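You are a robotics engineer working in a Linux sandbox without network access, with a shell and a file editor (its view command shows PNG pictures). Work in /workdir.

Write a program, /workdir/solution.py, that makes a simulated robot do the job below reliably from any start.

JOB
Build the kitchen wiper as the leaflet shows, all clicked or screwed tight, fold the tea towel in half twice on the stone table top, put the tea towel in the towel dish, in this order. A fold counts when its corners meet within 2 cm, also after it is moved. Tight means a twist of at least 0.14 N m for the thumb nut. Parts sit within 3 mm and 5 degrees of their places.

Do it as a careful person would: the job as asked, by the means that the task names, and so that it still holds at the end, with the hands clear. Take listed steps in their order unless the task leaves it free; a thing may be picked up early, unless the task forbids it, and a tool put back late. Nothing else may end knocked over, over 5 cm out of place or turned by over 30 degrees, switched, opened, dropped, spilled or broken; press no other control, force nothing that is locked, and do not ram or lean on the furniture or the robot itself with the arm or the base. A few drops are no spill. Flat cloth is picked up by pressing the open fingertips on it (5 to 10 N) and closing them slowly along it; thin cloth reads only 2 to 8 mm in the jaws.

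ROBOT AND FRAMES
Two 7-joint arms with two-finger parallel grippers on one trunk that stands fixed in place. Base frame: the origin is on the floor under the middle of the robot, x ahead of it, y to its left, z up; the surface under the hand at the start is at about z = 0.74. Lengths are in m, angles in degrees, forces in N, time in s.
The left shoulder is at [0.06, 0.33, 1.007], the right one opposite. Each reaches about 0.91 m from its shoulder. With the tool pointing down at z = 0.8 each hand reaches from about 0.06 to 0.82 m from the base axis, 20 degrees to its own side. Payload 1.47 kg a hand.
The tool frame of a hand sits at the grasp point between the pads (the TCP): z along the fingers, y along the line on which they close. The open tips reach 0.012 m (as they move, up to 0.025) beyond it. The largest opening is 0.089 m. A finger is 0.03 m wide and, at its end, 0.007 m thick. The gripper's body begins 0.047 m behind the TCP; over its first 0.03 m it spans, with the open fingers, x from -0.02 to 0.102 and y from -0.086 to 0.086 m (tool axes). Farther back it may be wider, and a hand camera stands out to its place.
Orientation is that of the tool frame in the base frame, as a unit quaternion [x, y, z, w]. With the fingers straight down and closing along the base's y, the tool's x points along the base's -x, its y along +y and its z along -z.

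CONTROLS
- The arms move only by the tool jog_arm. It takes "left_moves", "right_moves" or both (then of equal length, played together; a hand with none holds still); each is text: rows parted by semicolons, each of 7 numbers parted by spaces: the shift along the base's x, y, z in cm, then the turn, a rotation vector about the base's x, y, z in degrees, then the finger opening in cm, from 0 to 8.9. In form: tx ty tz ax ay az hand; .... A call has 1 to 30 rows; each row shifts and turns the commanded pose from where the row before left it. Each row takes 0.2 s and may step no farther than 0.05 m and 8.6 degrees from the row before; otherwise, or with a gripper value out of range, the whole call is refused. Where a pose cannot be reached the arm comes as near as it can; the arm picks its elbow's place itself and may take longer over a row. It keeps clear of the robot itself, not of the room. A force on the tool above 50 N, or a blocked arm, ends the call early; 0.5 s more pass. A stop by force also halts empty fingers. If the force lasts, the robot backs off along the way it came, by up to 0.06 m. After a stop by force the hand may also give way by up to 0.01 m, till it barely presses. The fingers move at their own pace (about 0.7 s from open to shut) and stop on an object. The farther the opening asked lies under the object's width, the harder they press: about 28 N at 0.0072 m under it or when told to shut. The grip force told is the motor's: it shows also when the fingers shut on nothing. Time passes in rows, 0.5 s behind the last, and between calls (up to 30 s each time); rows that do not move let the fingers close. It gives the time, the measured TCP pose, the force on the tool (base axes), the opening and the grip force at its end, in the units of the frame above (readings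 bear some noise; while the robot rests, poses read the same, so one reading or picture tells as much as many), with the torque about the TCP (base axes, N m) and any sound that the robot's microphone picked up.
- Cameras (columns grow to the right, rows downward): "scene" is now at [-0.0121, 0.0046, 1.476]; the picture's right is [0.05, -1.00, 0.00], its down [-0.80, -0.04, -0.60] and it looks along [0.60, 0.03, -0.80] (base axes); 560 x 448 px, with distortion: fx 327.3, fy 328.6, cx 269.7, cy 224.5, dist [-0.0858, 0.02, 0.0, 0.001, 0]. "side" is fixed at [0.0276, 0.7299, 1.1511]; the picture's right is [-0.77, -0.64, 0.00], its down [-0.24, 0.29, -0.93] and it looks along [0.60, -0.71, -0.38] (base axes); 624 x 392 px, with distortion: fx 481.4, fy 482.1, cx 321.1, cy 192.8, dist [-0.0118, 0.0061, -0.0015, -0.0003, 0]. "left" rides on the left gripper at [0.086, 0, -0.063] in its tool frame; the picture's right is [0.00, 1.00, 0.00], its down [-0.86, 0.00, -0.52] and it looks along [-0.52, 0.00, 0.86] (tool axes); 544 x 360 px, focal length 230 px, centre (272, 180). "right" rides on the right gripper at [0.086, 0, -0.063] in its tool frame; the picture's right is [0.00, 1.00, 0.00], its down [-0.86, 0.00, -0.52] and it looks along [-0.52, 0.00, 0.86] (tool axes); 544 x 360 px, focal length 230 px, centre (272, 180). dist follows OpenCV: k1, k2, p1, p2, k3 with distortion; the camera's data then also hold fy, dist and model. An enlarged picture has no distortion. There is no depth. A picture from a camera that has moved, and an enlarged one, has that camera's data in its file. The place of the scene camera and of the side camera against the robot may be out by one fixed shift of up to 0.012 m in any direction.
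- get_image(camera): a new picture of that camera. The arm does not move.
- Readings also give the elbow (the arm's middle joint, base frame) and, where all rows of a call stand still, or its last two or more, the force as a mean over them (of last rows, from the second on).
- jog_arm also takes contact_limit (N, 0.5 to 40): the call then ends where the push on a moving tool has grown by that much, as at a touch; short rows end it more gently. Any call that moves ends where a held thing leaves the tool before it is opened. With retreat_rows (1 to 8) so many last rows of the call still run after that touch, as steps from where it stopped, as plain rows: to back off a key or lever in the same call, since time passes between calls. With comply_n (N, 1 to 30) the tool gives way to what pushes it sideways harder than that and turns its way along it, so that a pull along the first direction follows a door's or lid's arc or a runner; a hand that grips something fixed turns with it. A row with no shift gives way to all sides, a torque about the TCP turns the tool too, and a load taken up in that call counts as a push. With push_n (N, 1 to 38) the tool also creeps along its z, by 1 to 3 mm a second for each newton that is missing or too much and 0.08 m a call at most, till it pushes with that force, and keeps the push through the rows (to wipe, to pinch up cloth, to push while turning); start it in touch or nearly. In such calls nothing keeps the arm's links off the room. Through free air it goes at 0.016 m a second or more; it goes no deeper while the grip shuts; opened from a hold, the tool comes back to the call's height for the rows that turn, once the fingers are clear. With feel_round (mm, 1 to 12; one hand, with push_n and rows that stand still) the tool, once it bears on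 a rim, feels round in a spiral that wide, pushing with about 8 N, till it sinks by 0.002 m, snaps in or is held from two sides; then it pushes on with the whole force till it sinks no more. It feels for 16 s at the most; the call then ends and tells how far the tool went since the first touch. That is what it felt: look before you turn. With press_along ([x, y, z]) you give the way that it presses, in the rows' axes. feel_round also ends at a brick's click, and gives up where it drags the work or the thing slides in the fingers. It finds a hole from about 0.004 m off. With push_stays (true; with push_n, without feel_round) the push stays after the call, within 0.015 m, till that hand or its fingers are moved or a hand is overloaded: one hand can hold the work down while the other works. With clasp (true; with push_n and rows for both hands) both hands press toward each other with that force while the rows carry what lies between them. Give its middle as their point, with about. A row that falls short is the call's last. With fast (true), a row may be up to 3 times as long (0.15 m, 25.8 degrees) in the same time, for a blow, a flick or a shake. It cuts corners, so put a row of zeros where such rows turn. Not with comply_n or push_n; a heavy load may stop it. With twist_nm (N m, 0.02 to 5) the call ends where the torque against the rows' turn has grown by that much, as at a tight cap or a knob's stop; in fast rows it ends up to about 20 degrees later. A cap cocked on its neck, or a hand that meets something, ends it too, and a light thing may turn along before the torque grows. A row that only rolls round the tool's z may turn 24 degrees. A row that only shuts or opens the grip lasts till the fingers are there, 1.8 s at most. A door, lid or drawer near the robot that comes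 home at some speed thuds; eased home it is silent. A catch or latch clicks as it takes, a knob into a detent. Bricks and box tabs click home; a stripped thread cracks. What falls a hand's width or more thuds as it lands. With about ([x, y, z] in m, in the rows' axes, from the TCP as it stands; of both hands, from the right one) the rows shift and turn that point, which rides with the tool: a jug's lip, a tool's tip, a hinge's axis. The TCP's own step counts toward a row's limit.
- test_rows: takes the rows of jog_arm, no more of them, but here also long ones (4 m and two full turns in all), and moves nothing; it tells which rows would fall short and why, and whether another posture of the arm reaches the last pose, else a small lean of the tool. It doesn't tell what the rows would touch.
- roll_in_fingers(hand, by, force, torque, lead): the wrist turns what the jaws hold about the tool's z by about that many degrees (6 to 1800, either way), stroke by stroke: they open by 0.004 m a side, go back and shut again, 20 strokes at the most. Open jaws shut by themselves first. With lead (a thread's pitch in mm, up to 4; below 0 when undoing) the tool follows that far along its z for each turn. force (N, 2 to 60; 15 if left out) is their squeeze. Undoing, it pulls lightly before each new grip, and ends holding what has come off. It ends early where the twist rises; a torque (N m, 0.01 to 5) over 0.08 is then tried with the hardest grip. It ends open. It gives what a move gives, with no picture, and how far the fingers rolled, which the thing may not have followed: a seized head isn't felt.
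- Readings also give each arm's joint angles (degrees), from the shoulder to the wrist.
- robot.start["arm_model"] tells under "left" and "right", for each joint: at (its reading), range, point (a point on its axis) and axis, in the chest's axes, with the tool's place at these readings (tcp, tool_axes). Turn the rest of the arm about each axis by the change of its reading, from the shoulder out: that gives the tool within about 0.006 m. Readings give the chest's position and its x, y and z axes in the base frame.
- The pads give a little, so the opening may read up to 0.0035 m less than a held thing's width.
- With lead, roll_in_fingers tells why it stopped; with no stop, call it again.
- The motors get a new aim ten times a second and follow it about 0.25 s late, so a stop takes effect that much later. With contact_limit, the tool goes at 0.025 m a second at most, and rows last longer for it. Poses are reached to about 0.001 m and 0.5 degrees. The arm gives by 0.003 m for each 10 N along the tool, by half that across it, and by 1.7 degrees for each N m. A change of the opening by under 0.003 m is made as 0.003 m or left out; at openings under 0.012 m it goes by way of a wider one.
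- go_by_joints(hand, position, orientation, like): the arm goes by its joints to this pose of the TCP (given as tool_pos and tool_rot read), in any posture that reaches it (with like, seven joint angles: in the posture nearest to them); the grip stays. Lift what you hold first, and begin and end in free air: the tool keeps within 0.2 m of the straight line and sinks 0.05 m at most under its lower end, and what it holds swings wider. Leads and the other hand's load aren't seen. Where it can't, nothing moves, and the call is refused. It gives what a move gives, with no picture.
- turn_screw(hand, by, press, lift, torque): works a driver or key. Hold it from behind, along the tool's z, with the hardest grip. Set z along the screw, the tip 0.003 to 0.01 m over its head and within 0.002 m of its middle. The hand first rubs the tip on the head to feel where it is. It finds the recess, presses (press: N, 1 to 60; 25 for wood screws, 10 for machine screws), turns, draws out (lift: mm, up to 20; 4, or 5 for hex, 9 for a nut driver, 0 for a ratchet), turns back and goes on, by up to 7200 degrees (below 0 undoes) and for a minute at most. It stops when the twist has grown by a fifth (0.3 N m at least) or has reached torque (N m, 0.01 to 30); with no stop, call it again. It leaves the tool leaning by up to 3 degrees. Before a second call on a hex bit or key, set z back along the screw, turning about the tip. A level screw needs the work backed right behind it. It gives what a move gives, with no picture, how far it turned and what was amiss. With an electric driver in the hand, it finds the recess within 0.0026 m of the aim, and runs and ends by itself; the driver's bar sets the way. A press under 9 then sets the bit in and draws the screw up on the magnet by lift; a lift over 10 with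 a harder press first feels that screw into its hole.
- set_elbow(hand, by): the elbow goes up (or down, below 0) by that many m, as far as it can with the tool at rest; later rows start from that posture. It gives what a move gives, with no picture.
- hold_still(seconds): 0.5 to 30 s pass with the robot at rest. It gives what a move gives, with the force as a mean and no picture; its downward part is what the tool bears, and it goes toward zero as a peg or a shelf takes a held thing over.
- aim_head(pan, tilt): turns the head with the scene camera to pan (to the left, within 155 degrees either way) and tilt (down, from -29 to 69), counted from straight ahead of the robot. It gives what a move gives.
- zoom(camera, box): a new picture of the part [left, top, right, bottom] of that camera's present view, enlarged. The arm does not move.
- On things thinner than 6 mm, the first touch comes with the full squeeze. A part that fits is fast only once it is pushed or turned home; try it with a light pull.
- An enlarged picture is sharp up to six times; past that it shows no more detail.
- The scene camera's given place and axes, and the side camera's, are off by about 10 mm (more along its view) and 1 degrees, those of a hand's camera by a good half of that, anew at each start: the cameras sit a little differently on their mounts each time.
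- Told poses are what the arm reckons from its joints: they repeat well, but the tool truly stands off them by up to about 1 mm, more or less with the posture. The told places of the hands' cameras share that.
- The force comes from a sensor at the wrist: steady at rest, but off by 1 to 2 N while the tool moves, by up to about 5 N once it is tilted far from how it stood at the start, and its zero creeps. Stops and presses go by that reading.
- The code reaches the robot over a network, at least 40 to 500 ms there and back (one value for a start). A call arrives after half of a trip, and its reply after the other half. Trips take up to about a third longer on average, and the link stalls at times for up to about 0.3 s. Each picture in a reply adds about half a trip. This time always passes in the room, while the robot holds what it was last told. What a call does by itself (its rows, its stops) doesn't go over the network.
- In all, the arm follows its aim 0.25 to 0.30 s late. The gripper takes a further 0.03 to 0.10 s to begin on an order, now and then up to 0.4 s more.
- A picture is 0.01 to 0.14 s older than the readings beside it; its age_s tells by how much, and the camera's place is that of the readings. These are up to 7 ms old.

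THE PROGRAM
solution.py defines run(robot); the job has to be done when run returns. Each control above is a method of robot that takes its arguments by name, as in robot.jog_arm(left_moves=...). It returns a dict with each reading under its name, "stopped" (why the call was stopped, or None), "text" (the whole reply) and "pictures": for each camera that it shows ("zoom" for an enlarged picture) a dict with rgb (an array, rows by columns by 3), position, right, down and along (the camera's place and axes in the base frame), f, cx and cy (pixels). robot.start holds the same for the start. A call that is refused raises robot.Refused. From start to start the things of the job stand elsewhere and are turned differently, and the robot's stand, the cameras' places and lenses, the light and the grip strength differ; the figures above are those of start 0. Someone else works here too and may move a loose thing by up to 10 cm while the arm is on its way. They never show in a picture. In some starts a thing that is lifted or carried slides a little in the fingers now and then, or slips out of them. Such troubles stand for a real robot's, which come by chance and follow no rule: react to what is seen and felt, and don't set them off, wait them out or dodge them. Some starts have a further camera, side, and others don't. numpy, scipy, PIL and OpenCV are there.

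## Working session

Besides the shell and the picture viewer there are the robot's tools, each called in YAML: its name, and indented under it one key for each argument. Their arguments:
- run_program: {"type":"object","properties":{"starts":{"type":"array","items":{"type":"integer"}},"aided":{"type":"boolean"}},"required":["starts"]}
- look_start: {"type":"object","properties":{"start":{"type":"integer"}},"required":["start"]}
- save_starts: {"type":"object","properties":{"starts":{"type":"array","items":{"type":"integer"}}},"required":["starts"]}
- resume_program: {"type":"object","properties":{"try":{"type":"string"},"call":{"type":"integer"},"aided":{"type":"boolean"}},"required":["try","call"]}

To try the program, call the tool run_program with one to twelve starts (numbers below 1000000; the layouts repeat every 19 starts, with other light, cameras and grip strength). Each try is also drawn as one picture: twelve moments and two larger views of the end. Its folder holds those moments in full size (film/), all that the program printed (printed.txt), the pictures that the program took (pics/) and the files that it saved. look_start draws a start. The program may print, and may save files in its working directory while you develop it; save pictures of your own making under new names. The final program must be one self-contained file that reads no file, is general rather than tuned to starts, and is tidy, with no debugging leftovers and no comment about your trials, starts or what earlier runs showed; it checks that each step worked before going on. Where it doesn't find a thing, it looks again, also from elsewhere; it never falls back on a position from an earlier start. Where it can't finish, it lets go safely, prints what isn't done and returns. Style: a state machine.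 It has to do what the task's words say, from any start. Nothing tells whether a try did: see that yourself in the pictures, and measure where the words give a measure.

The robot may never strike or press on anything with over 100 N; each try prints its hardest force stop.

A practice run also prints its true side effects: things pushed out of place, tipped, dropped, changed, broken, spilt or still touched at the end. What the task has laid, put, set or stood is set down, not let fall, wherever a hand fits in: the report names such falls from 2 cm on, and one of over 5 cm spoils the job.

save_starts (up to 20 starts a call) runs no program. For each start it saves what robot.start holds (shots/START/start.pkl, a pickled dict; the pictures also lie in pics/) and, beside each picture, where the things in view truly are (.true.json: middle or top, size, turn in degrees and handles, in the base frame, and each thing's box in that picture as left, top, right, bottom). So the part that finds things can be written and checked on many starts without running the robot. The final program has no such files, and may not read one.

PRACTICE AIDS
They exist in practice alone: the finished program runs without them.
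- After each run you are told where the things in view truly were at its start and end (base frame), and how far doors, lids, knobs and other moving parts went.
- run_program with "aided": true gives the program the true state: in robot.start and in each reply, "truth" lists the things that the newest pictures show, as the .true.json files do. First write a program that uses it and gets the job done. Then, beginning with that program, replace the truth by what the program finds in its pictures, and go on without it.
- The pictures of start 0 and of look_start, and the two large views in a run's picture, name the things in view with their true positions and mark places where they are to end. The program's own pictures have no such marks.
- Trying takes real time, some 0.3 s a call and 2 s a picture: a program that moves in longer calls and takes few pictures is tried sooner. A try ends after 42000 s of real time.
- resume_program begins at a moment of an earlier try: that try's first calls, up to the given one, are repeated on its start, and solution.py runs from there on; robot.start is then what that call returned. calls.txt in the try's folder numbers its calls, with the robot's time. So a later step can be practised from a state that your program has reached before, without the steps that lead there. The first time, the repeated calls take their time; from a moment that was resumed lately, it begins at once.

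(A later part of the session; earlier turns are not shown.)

```bash
cd /workdir/dev; cat p70_cloth.py p71_towel.py
```

```text
# ---------------------------------------------------------------- seeing the tea towel

TOWEL_WIDTH, TOWEL_LENGTH = 0.253, 0.358
CLOTH_Z = TABLE_Z + MM


def left_of(direction):
    return np.cross(UP, direction)


def fitted_line(points):
    """A point and the direction of the line along most of the points, and how far they stray from it."""
    x, y, *middle = cv2.fitLine((points[:, :2] / MM).astype(np.float32), cv2.DIST_HUBER, 0.7, 0.01, 0.01)[:, 0]
    point, direction = at_height(np.array(middle) * MM, CLOTH_Z), np.array([x, y, 0.0])
    direction *= np.sign(direction @ (points[-1] - points[0]))
    return point, direction, np.sqrt(np.mean(((points - point) @ left_of(direction)) ** 2))


def crossing(point, direction, other_point, other_direction):
    normal = left_of(other_direction)
    return point + direction * ((other_point - point) @ normal) / (direction @ normal)


@dataclass(eq=False)
class Corner:
    """A bend in the towel's outline, and the directions in which the outline goes on and back from it.

    `index` is its place on the outline. `merit` tells how much it looks like one of the cloth's own
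    corners, and `way` is 1 if the short edge of such a corner follows it on the outline, else -1.
    """

    pos: np.ndarray
    onward: np.ndarray
    backward: np.ndarray
    index: int
    way: int
    merit: float = 0.0

    def inside(self, inset):
        return self.pos + inset * (self.onward + self.backward)


@dataclass(eq=False)
class Edge:
    """A stretch of the outline between two bends, taken for an edge of the cloth or a part of one."""

    ends: tuple
    is_short: bool
    seen_length: float

    @property
    def length(self):
        return TOWEL_WIDTH if self.is_short else TOWEL_LENGTH

    @property
    def depth(self):
        """How far the towel hangs down from this stretch."""
        return math.hypot(TOWEL_WIDTH + TOWEL_LENGTH - self.length, max(0.0, self.length - self.seen_length))

    @property
    def merit(self):
        """It is best to hang the towel from a whole edge with two real corners, and easiest from its far side."""
        share, skew = self.seen_length / self.length, wrap(bearing(self.ends[1].pos - self.ends[0].pos) - 90)
        return min(share, 1 / share) * (0.4 + sum(math.sqrt(corner.merit) for corner in self.ends)) * (1 - (skew / 400) ** 2)


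class Cloth:
    """The towel as seen from above: its outline, a point each mm and anticlockwise, and its free corners."""

    def __init__(self, plan, mask):
        self.plan, self.mask = plan, mask
        self.points = plan.points(mask)
        self.middle, self.area = self.points.mean(axis=0), len(self.points) * plan.step ** 2
        contour = cv2.findContours(mask.astype(np.uint8), cv2.RETR_EXTERNAL, cv2.CHAIN_APPROX_NONE)[0][0][:, 0]
        outline = ndimage.gaussian_filter1d(np.array([plan.point(*pixel) for pixel in contour]), 1.2, 0, mode="wrap")
        if np.cross(outline, np.roll(outline, -1, axis=0))[:, 2].sum() < 0:
            outline = outline[::-1]
        marks = np.cumsum(np.linalg.norm(outline - np.roll(outline, 1, axis=0), axis=1))
        self.outline = np.stack([np.interp(np.arange(0, marks[-1], MM), marks, axis, period=marks[-1])
                                 for axis in outline.T], axis=1)
        self.green = plan.mask("green") & mask
        self.stripes = ndimage.binary_erosion(mask, iterations=2) & ~self.green
        self.bends = self.find_bends()
        self.corners = [bend for bend in self.bends if bend.merit]
        if self.lies_open > 0.85:
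            for corner in self.corners:
                corner.merit /= 1 + (np.linalg.norm(self.box(0.0) - corner.pos, axis=1).min() / 0.03) ** 2
        self.edges = self.find_edges()

    @property
    def lies_open(self):
        return self.area / (TOWEL_WIDTH * TOWEL_LENGTH)

    def along(self, index, first, last):
        """The outline from so many mm after a place on it to so many; below 0 is before it."""
        steps = np.arange(first, last, 1 if last > first else -1)
        return self.outline[(index + steps) % len(self.outline)]

    def length_between(self, first, last):
        count = (last - first) % len(self.outline)
        way = self.outline[np.linspace(first, first + count, count // 20 + 2).astype(int) % len(self.outline)]
        return np.linalg.norm(np.diff(way, axis=0), axis=1).sum()

    def nearest(self, point):
        """The place on the outline that is nearest to a point."""
        return np.argmin(np.linalg.norm(self.outline - point, axis=1))

    def find_bends(self):
        before, after = (np.roll(self.outline, shift, axis=0) - self.outline for shift in (18, -18))
        angles = np.degrees(np.arctan2(np.cross(after, before)[:, 2], (after * before).sum(axis=1))) % 360
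        outer = (angles < 140) & (angles == ndimage.minimum_filter1d(angles, 41, mode="wrap"))
        inner = (angles > 215) & (angles == ndimage.maximum_filter1d(angles, 41, mode="wrap"))
        bends = [max((self.corner_at(index, way) for way in (1, -1)), key=lambda corner: corner.merit)
                 for index in np.flatnonzero(outer | inner)]
        return [bend if bend.merit > 0.3 and angles[bend.index] < 128 else replace(bend, pos=self.outline[bend.index], merit=0.0)
                for bend in bends]

    def corner_at(self, index, way):
        """A real corner is square, sharp and green, and has a stripe a little way from its short edge."""
        short_point, short, short_stray = fitted_line(self.along(index, 6 * way, 42 * way))
        long_point, long, long_stray = fitted_line(self.along(index, -6 * way, -42 * way))
        skew = abs(short @ long)
        pos = crossing(short_point, short, long_point, long) if skew < 0.8 else self.outline[index]
        grid = pos + np.arange(6, 40)[:, None, None] * MM * short + np.arange(4, 52)[:, None] * MM * long
        green = self.plan.sample(self.green, grid[:, :18]).mean()
        stripe = self.plan.sample(self.stripes, grid[:, 22:]).mean(axis=0).max()
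        blunt = max(0.0, distance(pos, self.outline[self.nearest(pos)]) - 0.004)
        flaws = (skew / 0.65) ** 2 + (short_stray ** 2 + long_stray ** 2 + blunt ** 2) / 0.003 ** 2
        return Corner(pos, *(short, long)[::way], index, way, green ** 2 * stripe * math.exp(-flaws))

    def find_edges(self):
        """The stretches from each real corner to the next one, and the smooth stretches between bends."""
        edges = {}
        for bends in (self.bends, self.corners):
            for first, second in zip(bends, bends[1:] + bends[:1]):
                is_short = first.way == 1 if first.merit > second.merit else second.merit > 0 and second.way == -1
                edge = Edge((first, second), is_short, self.length_between(first.index, second.index) + 0.004)
                whole = first.way != second.way and 0.6 < edge.seen_length / edge.length < 1.08
                if edge.seen_length > 0.15 and (whole or bends is self.bends):
                    edges[edge.ends] = edge
        return list(edges.values())

    def rectangle(self):
        """The four corners of the spread towel. One that is turned in lies mirrored in the outline."""
        box, corners = self.box(0.0), []
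        for back, pos, on in zip(np.roll(box, 1, axis=0), box, np.roll(box, -1, axis=0)):
            index, way = self.nearest(pos), 1 if distance(on, pos) < distance(back, pos) else -1
            missing = self.outline[index] - pos
            if missing @ unit(self.middle - pos) < 0.006:
                guess = Corner(pos, unit(on - pos), unit(back - pos), index, way, 0.1)
            else:
                guess = Corner(pos + 2 * missing, unit(on - pos), unit(back - pos), index, way)
            found = [corner for corner in self.corners if corner.way == way and distance(corner.pos, pos) < 0.12]
            corners.append(max([guess, *found], key=lambda corner: corner.merit))
        return corners

    def border(self, point, direction):
        """Where the way from a point on the towel leaves it."""
        way = point + np.arange(0, 0.4, MM / 2)[:, None] * direction
        return way[np.argmin(self.plan.sample(self.mask, way))]

    def box(self, side):
        """The corners of the four straight lines round a folded towel, anticlockwise from the ends of one side."""
        middle, _, angle = cv2.minAreaRect((self.outline[:, :2] / MM).astype(np.float32))
        lines = []
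        for turn in (-90, 0, 90, 180):
            outwards = heading(side + wrap(angle - side, 90) + turn)
            out, along = ((self.outline - at_height(middle, 0) * MM) @ axis for axis in (outwards, left_of(outwards)))
            lines.append(fitted_line(self.outline[(out > 0) & (abs(along) < 0.75 * abs(along).max())])[:2])
        return np.array([crossing(*line, *next_line) for line, next_line in zip(lines, lines[1:] + lines[:1])])


# ---------------------------------------------------------------- handling cloth

NO_LEAN = np.zeros(3)
ARM_GAP, MAKE_ROOM, CLOTH_HOVER = 0.135, (0, 9, 18, 27), 0.055
PINCH_OPENING, PINCH_FORCE = 0.035, 8
LANDING, UNROLL = 0.007, 0.042
HANG, HAUL_TILT, TUFT_HEIGHT = 0.23, 30, 0.014


def fingertips(opening):
    """The corners of the fingers' ends, in the tool frame."""
    half = opening / 2 / MM + 7
    return block((-15, 15), (-half, half), (tip_length(opening) / MM,))


def tip_of(tool, opening=0.0):
    """The middle of the fingertips, at the height of their lowest edge."""
    tips = tool.world(fingertips(opening))
    return at_height(tips.mean(axis=0), tips[:, 2].min())


def tip_frame(tip, yaw, lean=NO_LEAN, opening=0.0):
    tool = tool_frame(np.zeros(3), yaw, lean)
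    return tool.shifted(tip - tip_of(tool, opening))


def reaching(arm, tip, yaw, lean, least=0):
    """The pose with shut fingertips at a point, leant outwards as far as the arm needs it; else None."""
    for extra in range(least, 50, 3):
        pose = tip_frame(tip, yaw, lean + lean_towards(arm.azimuth(tip), extra))
        if can_take(arm, pose):
            return pose
        if arm.spare_reach(pose) == -1:
            break
    return None


def arms_gap(stage):
    """The distance between the two arms' middle lines when they have these poses."""
    balls = [arm.balls(pose) for arm, pose in stage.items()]
    return spatial.distance.cdist(*balls).min() if len(balls) == 2 else np.inf


@dataclass
class Pinch:
    """Where and how a hand gathers a ridge of cloth; the ridge runs along `yaw`."""

    arm: Arm
    tip: np.ndarray
    yaw: float
    pitch: float
    opening: float

    @property
    def pose(self):
        return tip_frame(self.tip, self.yaw, lean_towards(self.yaw, self.pitch), self.opening)

    @property
    def cost(self):
        return abs(self.pitch) / 10 + abs(self.arm.roll(self.pose) - 180) / 90


def near_first(pinches):
    return sorted(pinches, key=lambda pinch: pinch.tip[0])


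@dataclass
class Hold:
    """One hand or two on an edge or a crease of the towel.

    A stage of its way is (x, y, z, line, span, tilt): the middle between the fingertips, the bearing
    from the first hand to the second, their distance, and the fingers' lean to the left of that line.
    """

    pinches: list
    line: float
    span: float
    drop: float
    slack: float = 0.0
    crosswise: bool = False

    @property
    def arms(self):
        return [pinch.arm for pinch in self.pinches]

    @property
    def start(self):
        tips = [pinch.tip for pinch in self.pinches]
        return np.array([*np.mean(tips, axis=0) + 0.03 * UP, self.line, min(distance(tips[0], tips[-1]), self.span), 0.0])

    def poses(self, stage):
        """The hands' poses at a stage, or None if they cannot take it. The nearer one leans out of the other arm's way."""
        line, span, tilt = stage[3:]
        splay = np.clip((0.16 - span) / 0.003, 0, 20) * (len(self.pinches) - 1)
        for room in MAKE_ROOM:
            poses = {}
            for pinch, side in zip(self.pinches, (-1, 1)):
                yaw = line + 90 * self.crosswise + 180 * round((pinch.yaw - self.line - 90 * self.crosswise) / 180)
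                offset, lean = side * span / 2 * heading(line), lean_towards(line + 90, tilt) + lean_towards(line, -side * splay)
                poses[pinch.arm] = reaching(pinch.arm, stage[:3] + offset, yaw, lean, room * (offset[0] < 0))
            if not all(poses.values()):
                break
            if arms_gap(poses) > ARM_GAP:
                return poses
        return None

    def way(self, *stages):
        """The poses at short steps through the stages."""
        yield self.poses(stages[0])
        for start, end in zip(stages, stages[1:]):
            count = math.ceil(max(np.linalg.norm((end - start)[:3]) / 0.06, *abs(end - start)[[3, 5]] / 15, 1))
            yield from map(self.poses, np.linspace(start, end, count + 1)[1:])


@dataclass
class Lay:
    """A way to lay hanging cloth down: the hands move along `course` and finish at `end`.

    With `outside`, the cloth is first let down beside the table, at that x, so that the table's edge
    strokes it flat, and the pinches are unrolled at the end.
    """

    hold: Hold
    end: np.ndarray
    course: float
    line: float
    tilt: float = 0.0
    outside: float = None

    @property
    def unrolls(self):
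        return self.outside is not None

    @property
    def hanging(self):
        """Where the hands are when the cloth hangs free."""
        hold, ahead = self.hold, heading(self.course)
        if self.unrolls:
            run = (self.end[..., :1] - self.outside + hold.span / 2 * abs(ahead[1])) / ahead[0]
            return self.end - run * ahead + (hold.drop + 0.05) * UP
        return self.end - (hold.drop + 0.045) * ahead + (hold.drop + 0.015) * UP

    def stages(self, span):
        """From hanging free to landed; a last step back lays the flap beyond the fingers out ahead."""
        if self.unrolls:
            way = [self.hanging - 0.15 * UP, self.end + 0.01 * (heading(self.course) + UP), self.end - 0.003 * UP]
        else:
            way = [(self.hanging + self.end) / 2, self.end]
        stages = [np.array([*middle, self.line, span, 0.0]) for middle in (self.hanging, *way)]
        stages[-1][5] = self.tilt * np.sign(wrap(self.line - self.course))
        return stages

    def may_reach(self):
        """For each of many ends, whether the hands' distances from their shoulders leave a chance."""
        hold, chance = self.hold, True
        landing = (self.end + UNROLL * heading(self.course), 0.715) if self.unrolls else (self.end, 0.85)
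        for (arm, side), (middles, farthest) in itertools.product(zip(hold.arms, (-1, 1)), (landing, (self.hanging, 0.88))):
            reach = np.hypot(*(middles + side * hold.span / 2 * heading(self.line) - arm.shoulder)[:, :2].T)
            chance &= (NEAREST < reach) & (reach < farthest)
        return chance

    def lands_upright(self):
        poses = self.hold.poses(self.stages(self.hold.span)[-1])
        return all(pose.tilt < 0.5 and can_take(arm, pose.shifted(UNROLL * heading(self.course)))
< truncated lines 339-357 >
...l:
    """A way to lay hanging layers down so that they do not fan out.

    They are let down beside the table, at `outside` along x, and then drawn up over its edge
    along `course`, with the fingertips at `height`. The hand leans the way that it pulls.
    """

    hold: Hold
    outside: float
    end: np.ndarray
    course: float
    line: float
    height: float

    @property
    def stages(self):
        """From hanging free to landed."""
        ahead, tilt = heading(self.course), HAUL_TILT * np.sign(wrap(self.line - self.course))
        beside = at_height(self.end - (self.end[0] - self.outside) / ahead[0] * ahead, TABLE_Z)
        arrived = at_height(self.end - 0.6 * (TABLE_Z + self.height - self.end[2]) * ahead, TABLE_Z + self.height)
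        return [np.array([*tip, self.line, 0.0, tilt])
                for tip in (beside + HANG * UP, beside + self.height * UP, arrived, self.end)]

    @property
    def lift(self):
        start, risen = self.hold.start, self.hold.start
        risen[2] = TABLE_Z + HANG
        return [start, risen, self.stages[0]]

    @property
    def way(self):
        return self.hold.way(*self.lift, *self.stages[1:])

    @property
    def cost(self):
        """It is best to turn the hand little, and to keep the wrist far from the ends of its turn."""
        strain = max(abs(arm.roll(pose) - 180) for stage in self.way for arm, pose in stage.items())
        return strain + abs(self.line - self.hold.line) / 2


class ClothHands:
    """Pinches, slides, hangs and lays down cloth."""

    def __init__(self, hands):
        self.hands, self.bench, self.body = hands, hands.bench, hands.body
        self.cloth = None
        self.obstacles = None
        self.holders = []
        self.false_alarm = False

    def is_free(self, stage, opening=0.0):
        """Whether the hands keep clear of each other and of the things on the table."""
        return bool(stage) and arms_gap(stage) > ARM_GAP and all(
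            hand_gaps(pose, opening, self.obstacles).min() > 0.008 for pose in stage.values())

    def is_passable(self, way):
        before = None
        for stage in way:
            if not self.is_free(stage) or (before and any(
                    abs(arm.roll(stage[arm]) - arm.roll(before[arm])) > 90 for arm in stage)):
                return False
            before = stage
        return True

    def pinches(self, arm, tip, ridge, pitches=(0, 7, -7, 14, -14), opening=PINCH_OPENING, z=CLOTH_Z):
        """The ways in which a hand can pinch at a place, with its camera to either side."""
        found = []
        for turn, sign in ((0, 1), (180, -1)):
            ways = (Pinch(arm, at_height(tip, z), ridge + turn, sign * pitch, opening) for pitch in pitches)
            found += itertools.islice((way for way in ways if can_take(arm, way.pose.raised(CLOTH_HOVER))
                                       and self.is_free({arm: way.pose}, opening)), 1)
        return sorted(found, key=lambda pinch: pinch.cost)

    def pairs(self, tips, ridges):
        """The ways in which the two hands can pinch at two places, best first."""
        pairs = [pair for arms in (self.body.arms, self.body.arms[::-1])
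                 for pair in itertools.product(*map(self.pinches, arms, tips, ridges)) if self.aside(*near_first(pair))]
        return sorted(pairs, key=lambda pair: sum(pinch.cost - 10 * pinch.tip[1] * pinch.arm.shoulder[1] for pinch in pair))

    @staticmethod
    def aside(pinch, other):
        """The pose in which a hand that has pinched leaves room for the other one, or None."""
        tilt = np.clip((0.24 - distance(pinch.tip, other.tip)) / 0.003, 0, 30)
        lean = lean_towards(pinch.yaw, pinch.pitch) + lean_towards(bearing(other.tip - pinch.tip), tilt)
        poses = (reaching(pinch.arm, pinch.tip + 0.008 * UP, pinch.yaw, lean, room) for room in MAKE_ROOM)
        return next((pose for pose in poses if pose and all(
            arms_gap({pinch.arm: pose, other.arm: other.pose.raised(height)}) > ARM_GAP for height in (0, CLOTH_HOVER))), None)

    def hover(self, arm, pose, opening, alone):
        """Bring a hand over the towel, and make sure that the towel still lies as it was seen."""
        self.hands.go(arm, pose.raised(CLOTH_HOVER), opening, alone)
        cloth, place = self.cloth, at_height(tip_of(pose, opening), CLOTH_Z)
        plan = Plan(self.hands.eyes[arm].look([place], 0.09), place - 0.08, place + 0.08, cloth.plan.z, 2 * MM,
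                    self.bench.blinds)
        steep = plan.seen & (plan.slant < 1.2)
        points, green = plan.points(steep), plan.mask("green")[steep]
        inside = cloth.plan.sample(ndimage.binary_erosion(cloth.green, iterations=4), points)
        outside = ~cloth.plan.sample(ndimage.binary_dilation(cloth.mask, iterations=6), points)
        mismatch = np.mean((inside & ~green) | (outside & green))
        log("  hover", round(mismatch, 3))
        if mismatch > 0.14 and not self.false_alarm:
            self.false_alarm = True
            raise Lost("the towel seems to have been moved")

    def touch_down(self, arm, pose, force, thickness=0.012):
        if arm.lower(pose.raised(-0.005), force) > thickness + 0.005:
            raise Lost("the fingers met something on their way to the towel")

    def pinch(self, pinch, force=PINCH_FORCE):
        """Pinch up the cloth; fingers that slide over it try again wider and harder."""
        arm = pinch.arm
        self.gather(pinch, force)
        if not arm.holds_something or arm.reading("finger_force") < 12:
            arm.stay(opening=arm.width + 0.012)
            arm.move(arm.aim.raised(0.015))
            self.gather(replace(pinch, opening=pinch.opening + 0.01), 10)
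        self.check_grip([arm], "did not pinch up the towel")

    def gather(self, pinch, force):
        """Press both fingertips evenly on the cloth and shut them along it."""
        arm = pinch.arm
        arm.reach(pinch.pose.raised(0.015), opening=pinch.opening)
        arm.stay(2)
        idle_force, idle_torque = arm.force, arm.torque
        self.touch_down(arm, pinch.pose, 3)
        arm.push(force)
        for _ in range(4):
            tip, load = tip_of(arm.aim, pinch.opening), arm.force - idle_force
            torque = arm.torque - idle_torque - np.cross(tip - arm.aim.pos, load)
            uneven = torque @ heading(pinch.yaw) / max(load[2], 1) / (pinch.opening / 2 + 0.0035)
            log("  uneven", round(uneven, 2), (tip - pinch.tip) * 1000)
            if abs(uneven) < 0.45:
                break
            turn = turn_by(0.7 * np.clip(uneven, -1, 1) * heading(pinch.yaw))
            arm.move(Frame(tip + turn @ (arm.aim.pos - tip), turn @ arm.aim.axes), push_n=force)
            arm.stay(2, push_n=force)
        arm.shut_slowly(force)
        arm.back_off(0.006)

    def grip_ridge(self, pinch):
        """Put the open fingers round a standing ridge, just over the cloth, and shut them."""
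        arm = pinch.arm
        arm.reach(pinch.pose.raised(0.025), opening=pinch.opening)
        if arm.lower(pinch.pose, 5) > 0.005:
            raise Lost("the fingers met something on their way to the towel")
        arm.stay(opening=0.0)
        self.check_grip([arm], "missed the ridge of the towel")

    def scoop(self, pinch, outwards):
        """Hold folded cloth down with one finger, and fold its crease up against that finger with the other."""
        arm = pinch.arm
        tool = tool_frame(np.zeros(3), pinch.yaw, lean_towards(pinch.yaw, pinch.pitch) + lean_towards(outwards + 180, 4))
        side = -np.sign(tool.axes[:, 1] @ heading(outwards))
        openings = np.arange(pinch.opening, 0.0115, -0.004)
        poses = [tool.shifted(pinch.tip - tool.world([0, side * opening / 2, tip_length(opening)]))
                 for opening in [*openings, 0.006, 0.006]]
        self.hover(arm, poses[0], pinch.opening, alone=True)
        arm.reach(poses[0].raised(0.02))
        self.touch_down(arm, poses[0], 3)
        poses = [pose.raised(arm.pose.pos[2] - poses[0].pos[2]) for pose in poses[1:]]
        self.body.call("jog_arm", **{f"{arm.side}_moves": arm.rows(poses, [*openings, 0.0])})
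        arm.aim, arm.opening = poses[-1], 0.0
        self.check_grip([arm], "did not scoop up the towel")

    def take(self, hold):
        """Make the pinches of a hold, one hand after the other."""
        first, *others = near_first(hold.pinches)
        self.hover(first.arm, first.pose, first.opening, alone=True)
        self.pinch(first)
        for second in others:
            first.arm.move(self.aside(first, second), step=0.01)
            self.hands.go(second.arm, second.pose.raised(CLOTH_HOVER), second.opening, alone=False)
            self.pinch(second)

    def check_grip(self, arms, failure="lost the towel"):
        for arm in arms:
            if not arm.holds_something:
                raise Lost(f"the {arm.side} hand {failure}")
            if arm not in self.holders:
                self.holders.append(arm)

    def follow(self, hold, stages, step):
        way = [stage for stage in hold.way(*stages) if stage]
        stopped = self.body.move_together(way, step)["stopped"]
        self.check_grip(hold.arms)
        if stopped or any(np.linalg.norm(arm.pose.pos - arm.aim.pos) > 0.012 for arm in hold.arms):
            for arm in hold.arms:
                arm.aim = arm.pose
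            raise Setback("the towel did not get where it was carried")

    def stretch(self, hold, stage):
        """Draw the hands apart until the cloth between them is taut; returns their distance."""
        taut = stage.copy()
        taut[4] = hold.span + hold.slack + 0.008
        self.body.play({arm: [arm.aim] * 2 for arm in hold.arms})
        self.body.move_together([hold.poses(taut) or hold.poses(stage)], 0.001, contact_limit=1.5)
        self.check_grip(hold.arms)
        span = distance(*(tip_of(arm.pose) for arm in hold.arms))
        log("  span", round(span, 4), round(hold.span, 4))
        return span

    def hang_and_lay(self, lay):
        hold = lay.hold
        self.follow(hold, lay.lift, 0.025)
        span = self.stretch(hold, lay.lift[-1]) if len(hold.pinches) == 2 else 0.0
        shot(self.body, "hang")
        self.follow(hold, lay.stages(span), 0.012)
        shot(self.body, "laid")

    def hang_and_haul(self, haul):
        hold, (arm,) = haul.hold, haul.hold.arms
        self.follow(hold, haul.lift, 0.02)
        arm.stay(5)
        gaps(self.body, "hang", haul)
        self.follow(hold, haul.stages[:2], 0.025)
        shot(self.body, "beside")
        self.follow(hold, haul.stages[1:3], 0.012)
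        gaps(self.body, "hauled", haul)
        if arm.lower(hold.poses(haul.stages[3])[arm], 4, 0.012) > 0.008:
            raise Lost("the fingers met something where the towel was to lie")
        gaps(self.body, "landed", haul)

    def unroll(self, lay):
        """Undo the pinches: press on the cloth, and open the fingers while they draw it on."""
        arms, self.holders = lay.hold.arms, []
        for arm in arms:
            arm.lower(arm.aim.raised(-0.008), 2)
        self.body.play({arm: [arm.aim] * 2 for arm in arms}, push_n=5)
        shares = np.linspace(0, 1, 9)[1:]
        openings = list(np.interp(shares, (0.125, 1), (0.013, PINCH_OPENING + 0.006)))
        moves = {f"{arm.side}_moves": arm.rows([arm.aim.shifted(share * UNROLL * heading(lay.course)) for share in shares], openings)
                 for arm in arms}
        self.body.call("jog_arm", push_n=5, **moves)
        for arm in arms:
            arm.aim, arm.opening = arm.pose, openings[-1]
        shot(self.body, "unrolled")
        for arm in arms:
            arm.back_off(0.04)

    def release(self):
        """Open the fingers a little and draw them off the cloth along their length."""
        arms, self.holders = self.holders, []
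        for arm in arms:
            arm.opening = arm.width + 0.012
        self.body.play({arm: [arm.aim] for arm in arms})
        for back, up in ((0.035, 0.0), (0.0, 0.03)):
            self.body.move_together([{arm: arm.aim.shifted(up * UP - back * arm.aim.axes[:, 2]) for arm in arms}], 0.01)

    def put_down(self):
        """Lay whatever the hands still hold of the towel on the table, and let go of it."""
        arms = self.holders
        if not arms:
            return
        tip = np.mean([tip_of(arm.aim) for arm in arms], axis=0)
        if tip[2] > TABLE_Z + 0.03 or tip[0] < self.bench.front:
            over = np.array([self.bench.front + 0.1, np.clip(tip[1], -0.1, 0.1), max(tip[2], TABLE_Z + 0.07)])
            shifts = [at_height(tip, over[2]) - tip, over - tip]
            self.body.move_together([{arm: arm.aim.shifted(shift) for arm in arms} for shift in shifts], 0.02)
            shift = np.array([0.15, 0.0, TABLE_Z + TUFT_HEIGHT - over[2]])
            self.body.move_together([{arm: arm.aim.shifted(shift) for arm in arms}], 0.012, contact_limit=5)
        self.release()

    def presses(self, arm, start, end, turn=0.0):
        """The poses with which shut fingers can slide cloth from one place to another and turn it, with their costs."""
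        found = []
        for roll, tilt in itertools.product((180, 120, 240), (0, 15, 30)):
            yaw, lean = arm.azimuth(start) + roll, lean_towards(arm.azimuth(start), tilt)
            poses = [tip_frame(at_height(start, CLOTH_Z), yaw, lean), tip_frame(at_height(end, CLOTH_Z), yaw + turn, lean)]
            if all(can_take(arm, pose.raised(CLOTH_HOVER)) and self.is_free({arm: pose}) for pose in poses):
                found.append((tilt + abs(roll - 180) / 10, arm, *poses))
        return found if min(start[0], end[0]) > self.bench.front + 0.005 else []

    def slide(self, *strokes, thickness=0.012):
        """Slide places on the towel over the table, each from a start to an end; returns whether the hands can."""
        ways = [way for arms in (self.body.arms, self.body.arms[::-1])
                for way in itertools.product(*(self.presses(arm, *stroke) for arm, stroke in zip(arms, strokes)))
                if arms_gap({arm: pose for _, arm, pose, _ in way}) > ARM_GAP + 0.02]
        if not ways:
            return False
        way = min(ways, key=lambda way: sum(cost + 50 * distance(pose.pos, arm.shoulder) for cost, arm, pose, _ in way))
        for index, (_, arm, start, _) in enumerate(way):
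            self.hover(arm, start, 0.0, alone=index == 0)
        for _, arm, start, _ in way:
            arm.reach(start.raised(thickness + 0.003))
            self.touch_down(arm, start, 2, thickness)
        self.body.play({arm: [arm.aim] * 2 for _, arm, _, _ in way}, push_n=4)
        self.body.move_together([{arm: end.shifted(arm.aim.pos - start.pos) for _, arm, start, end in way}],
                                0.004 if len(way) == 2 else 0.01, push_n=4)
        for _, arm, _, _ in way:
            arm.back_off(0.04)
        return True
```

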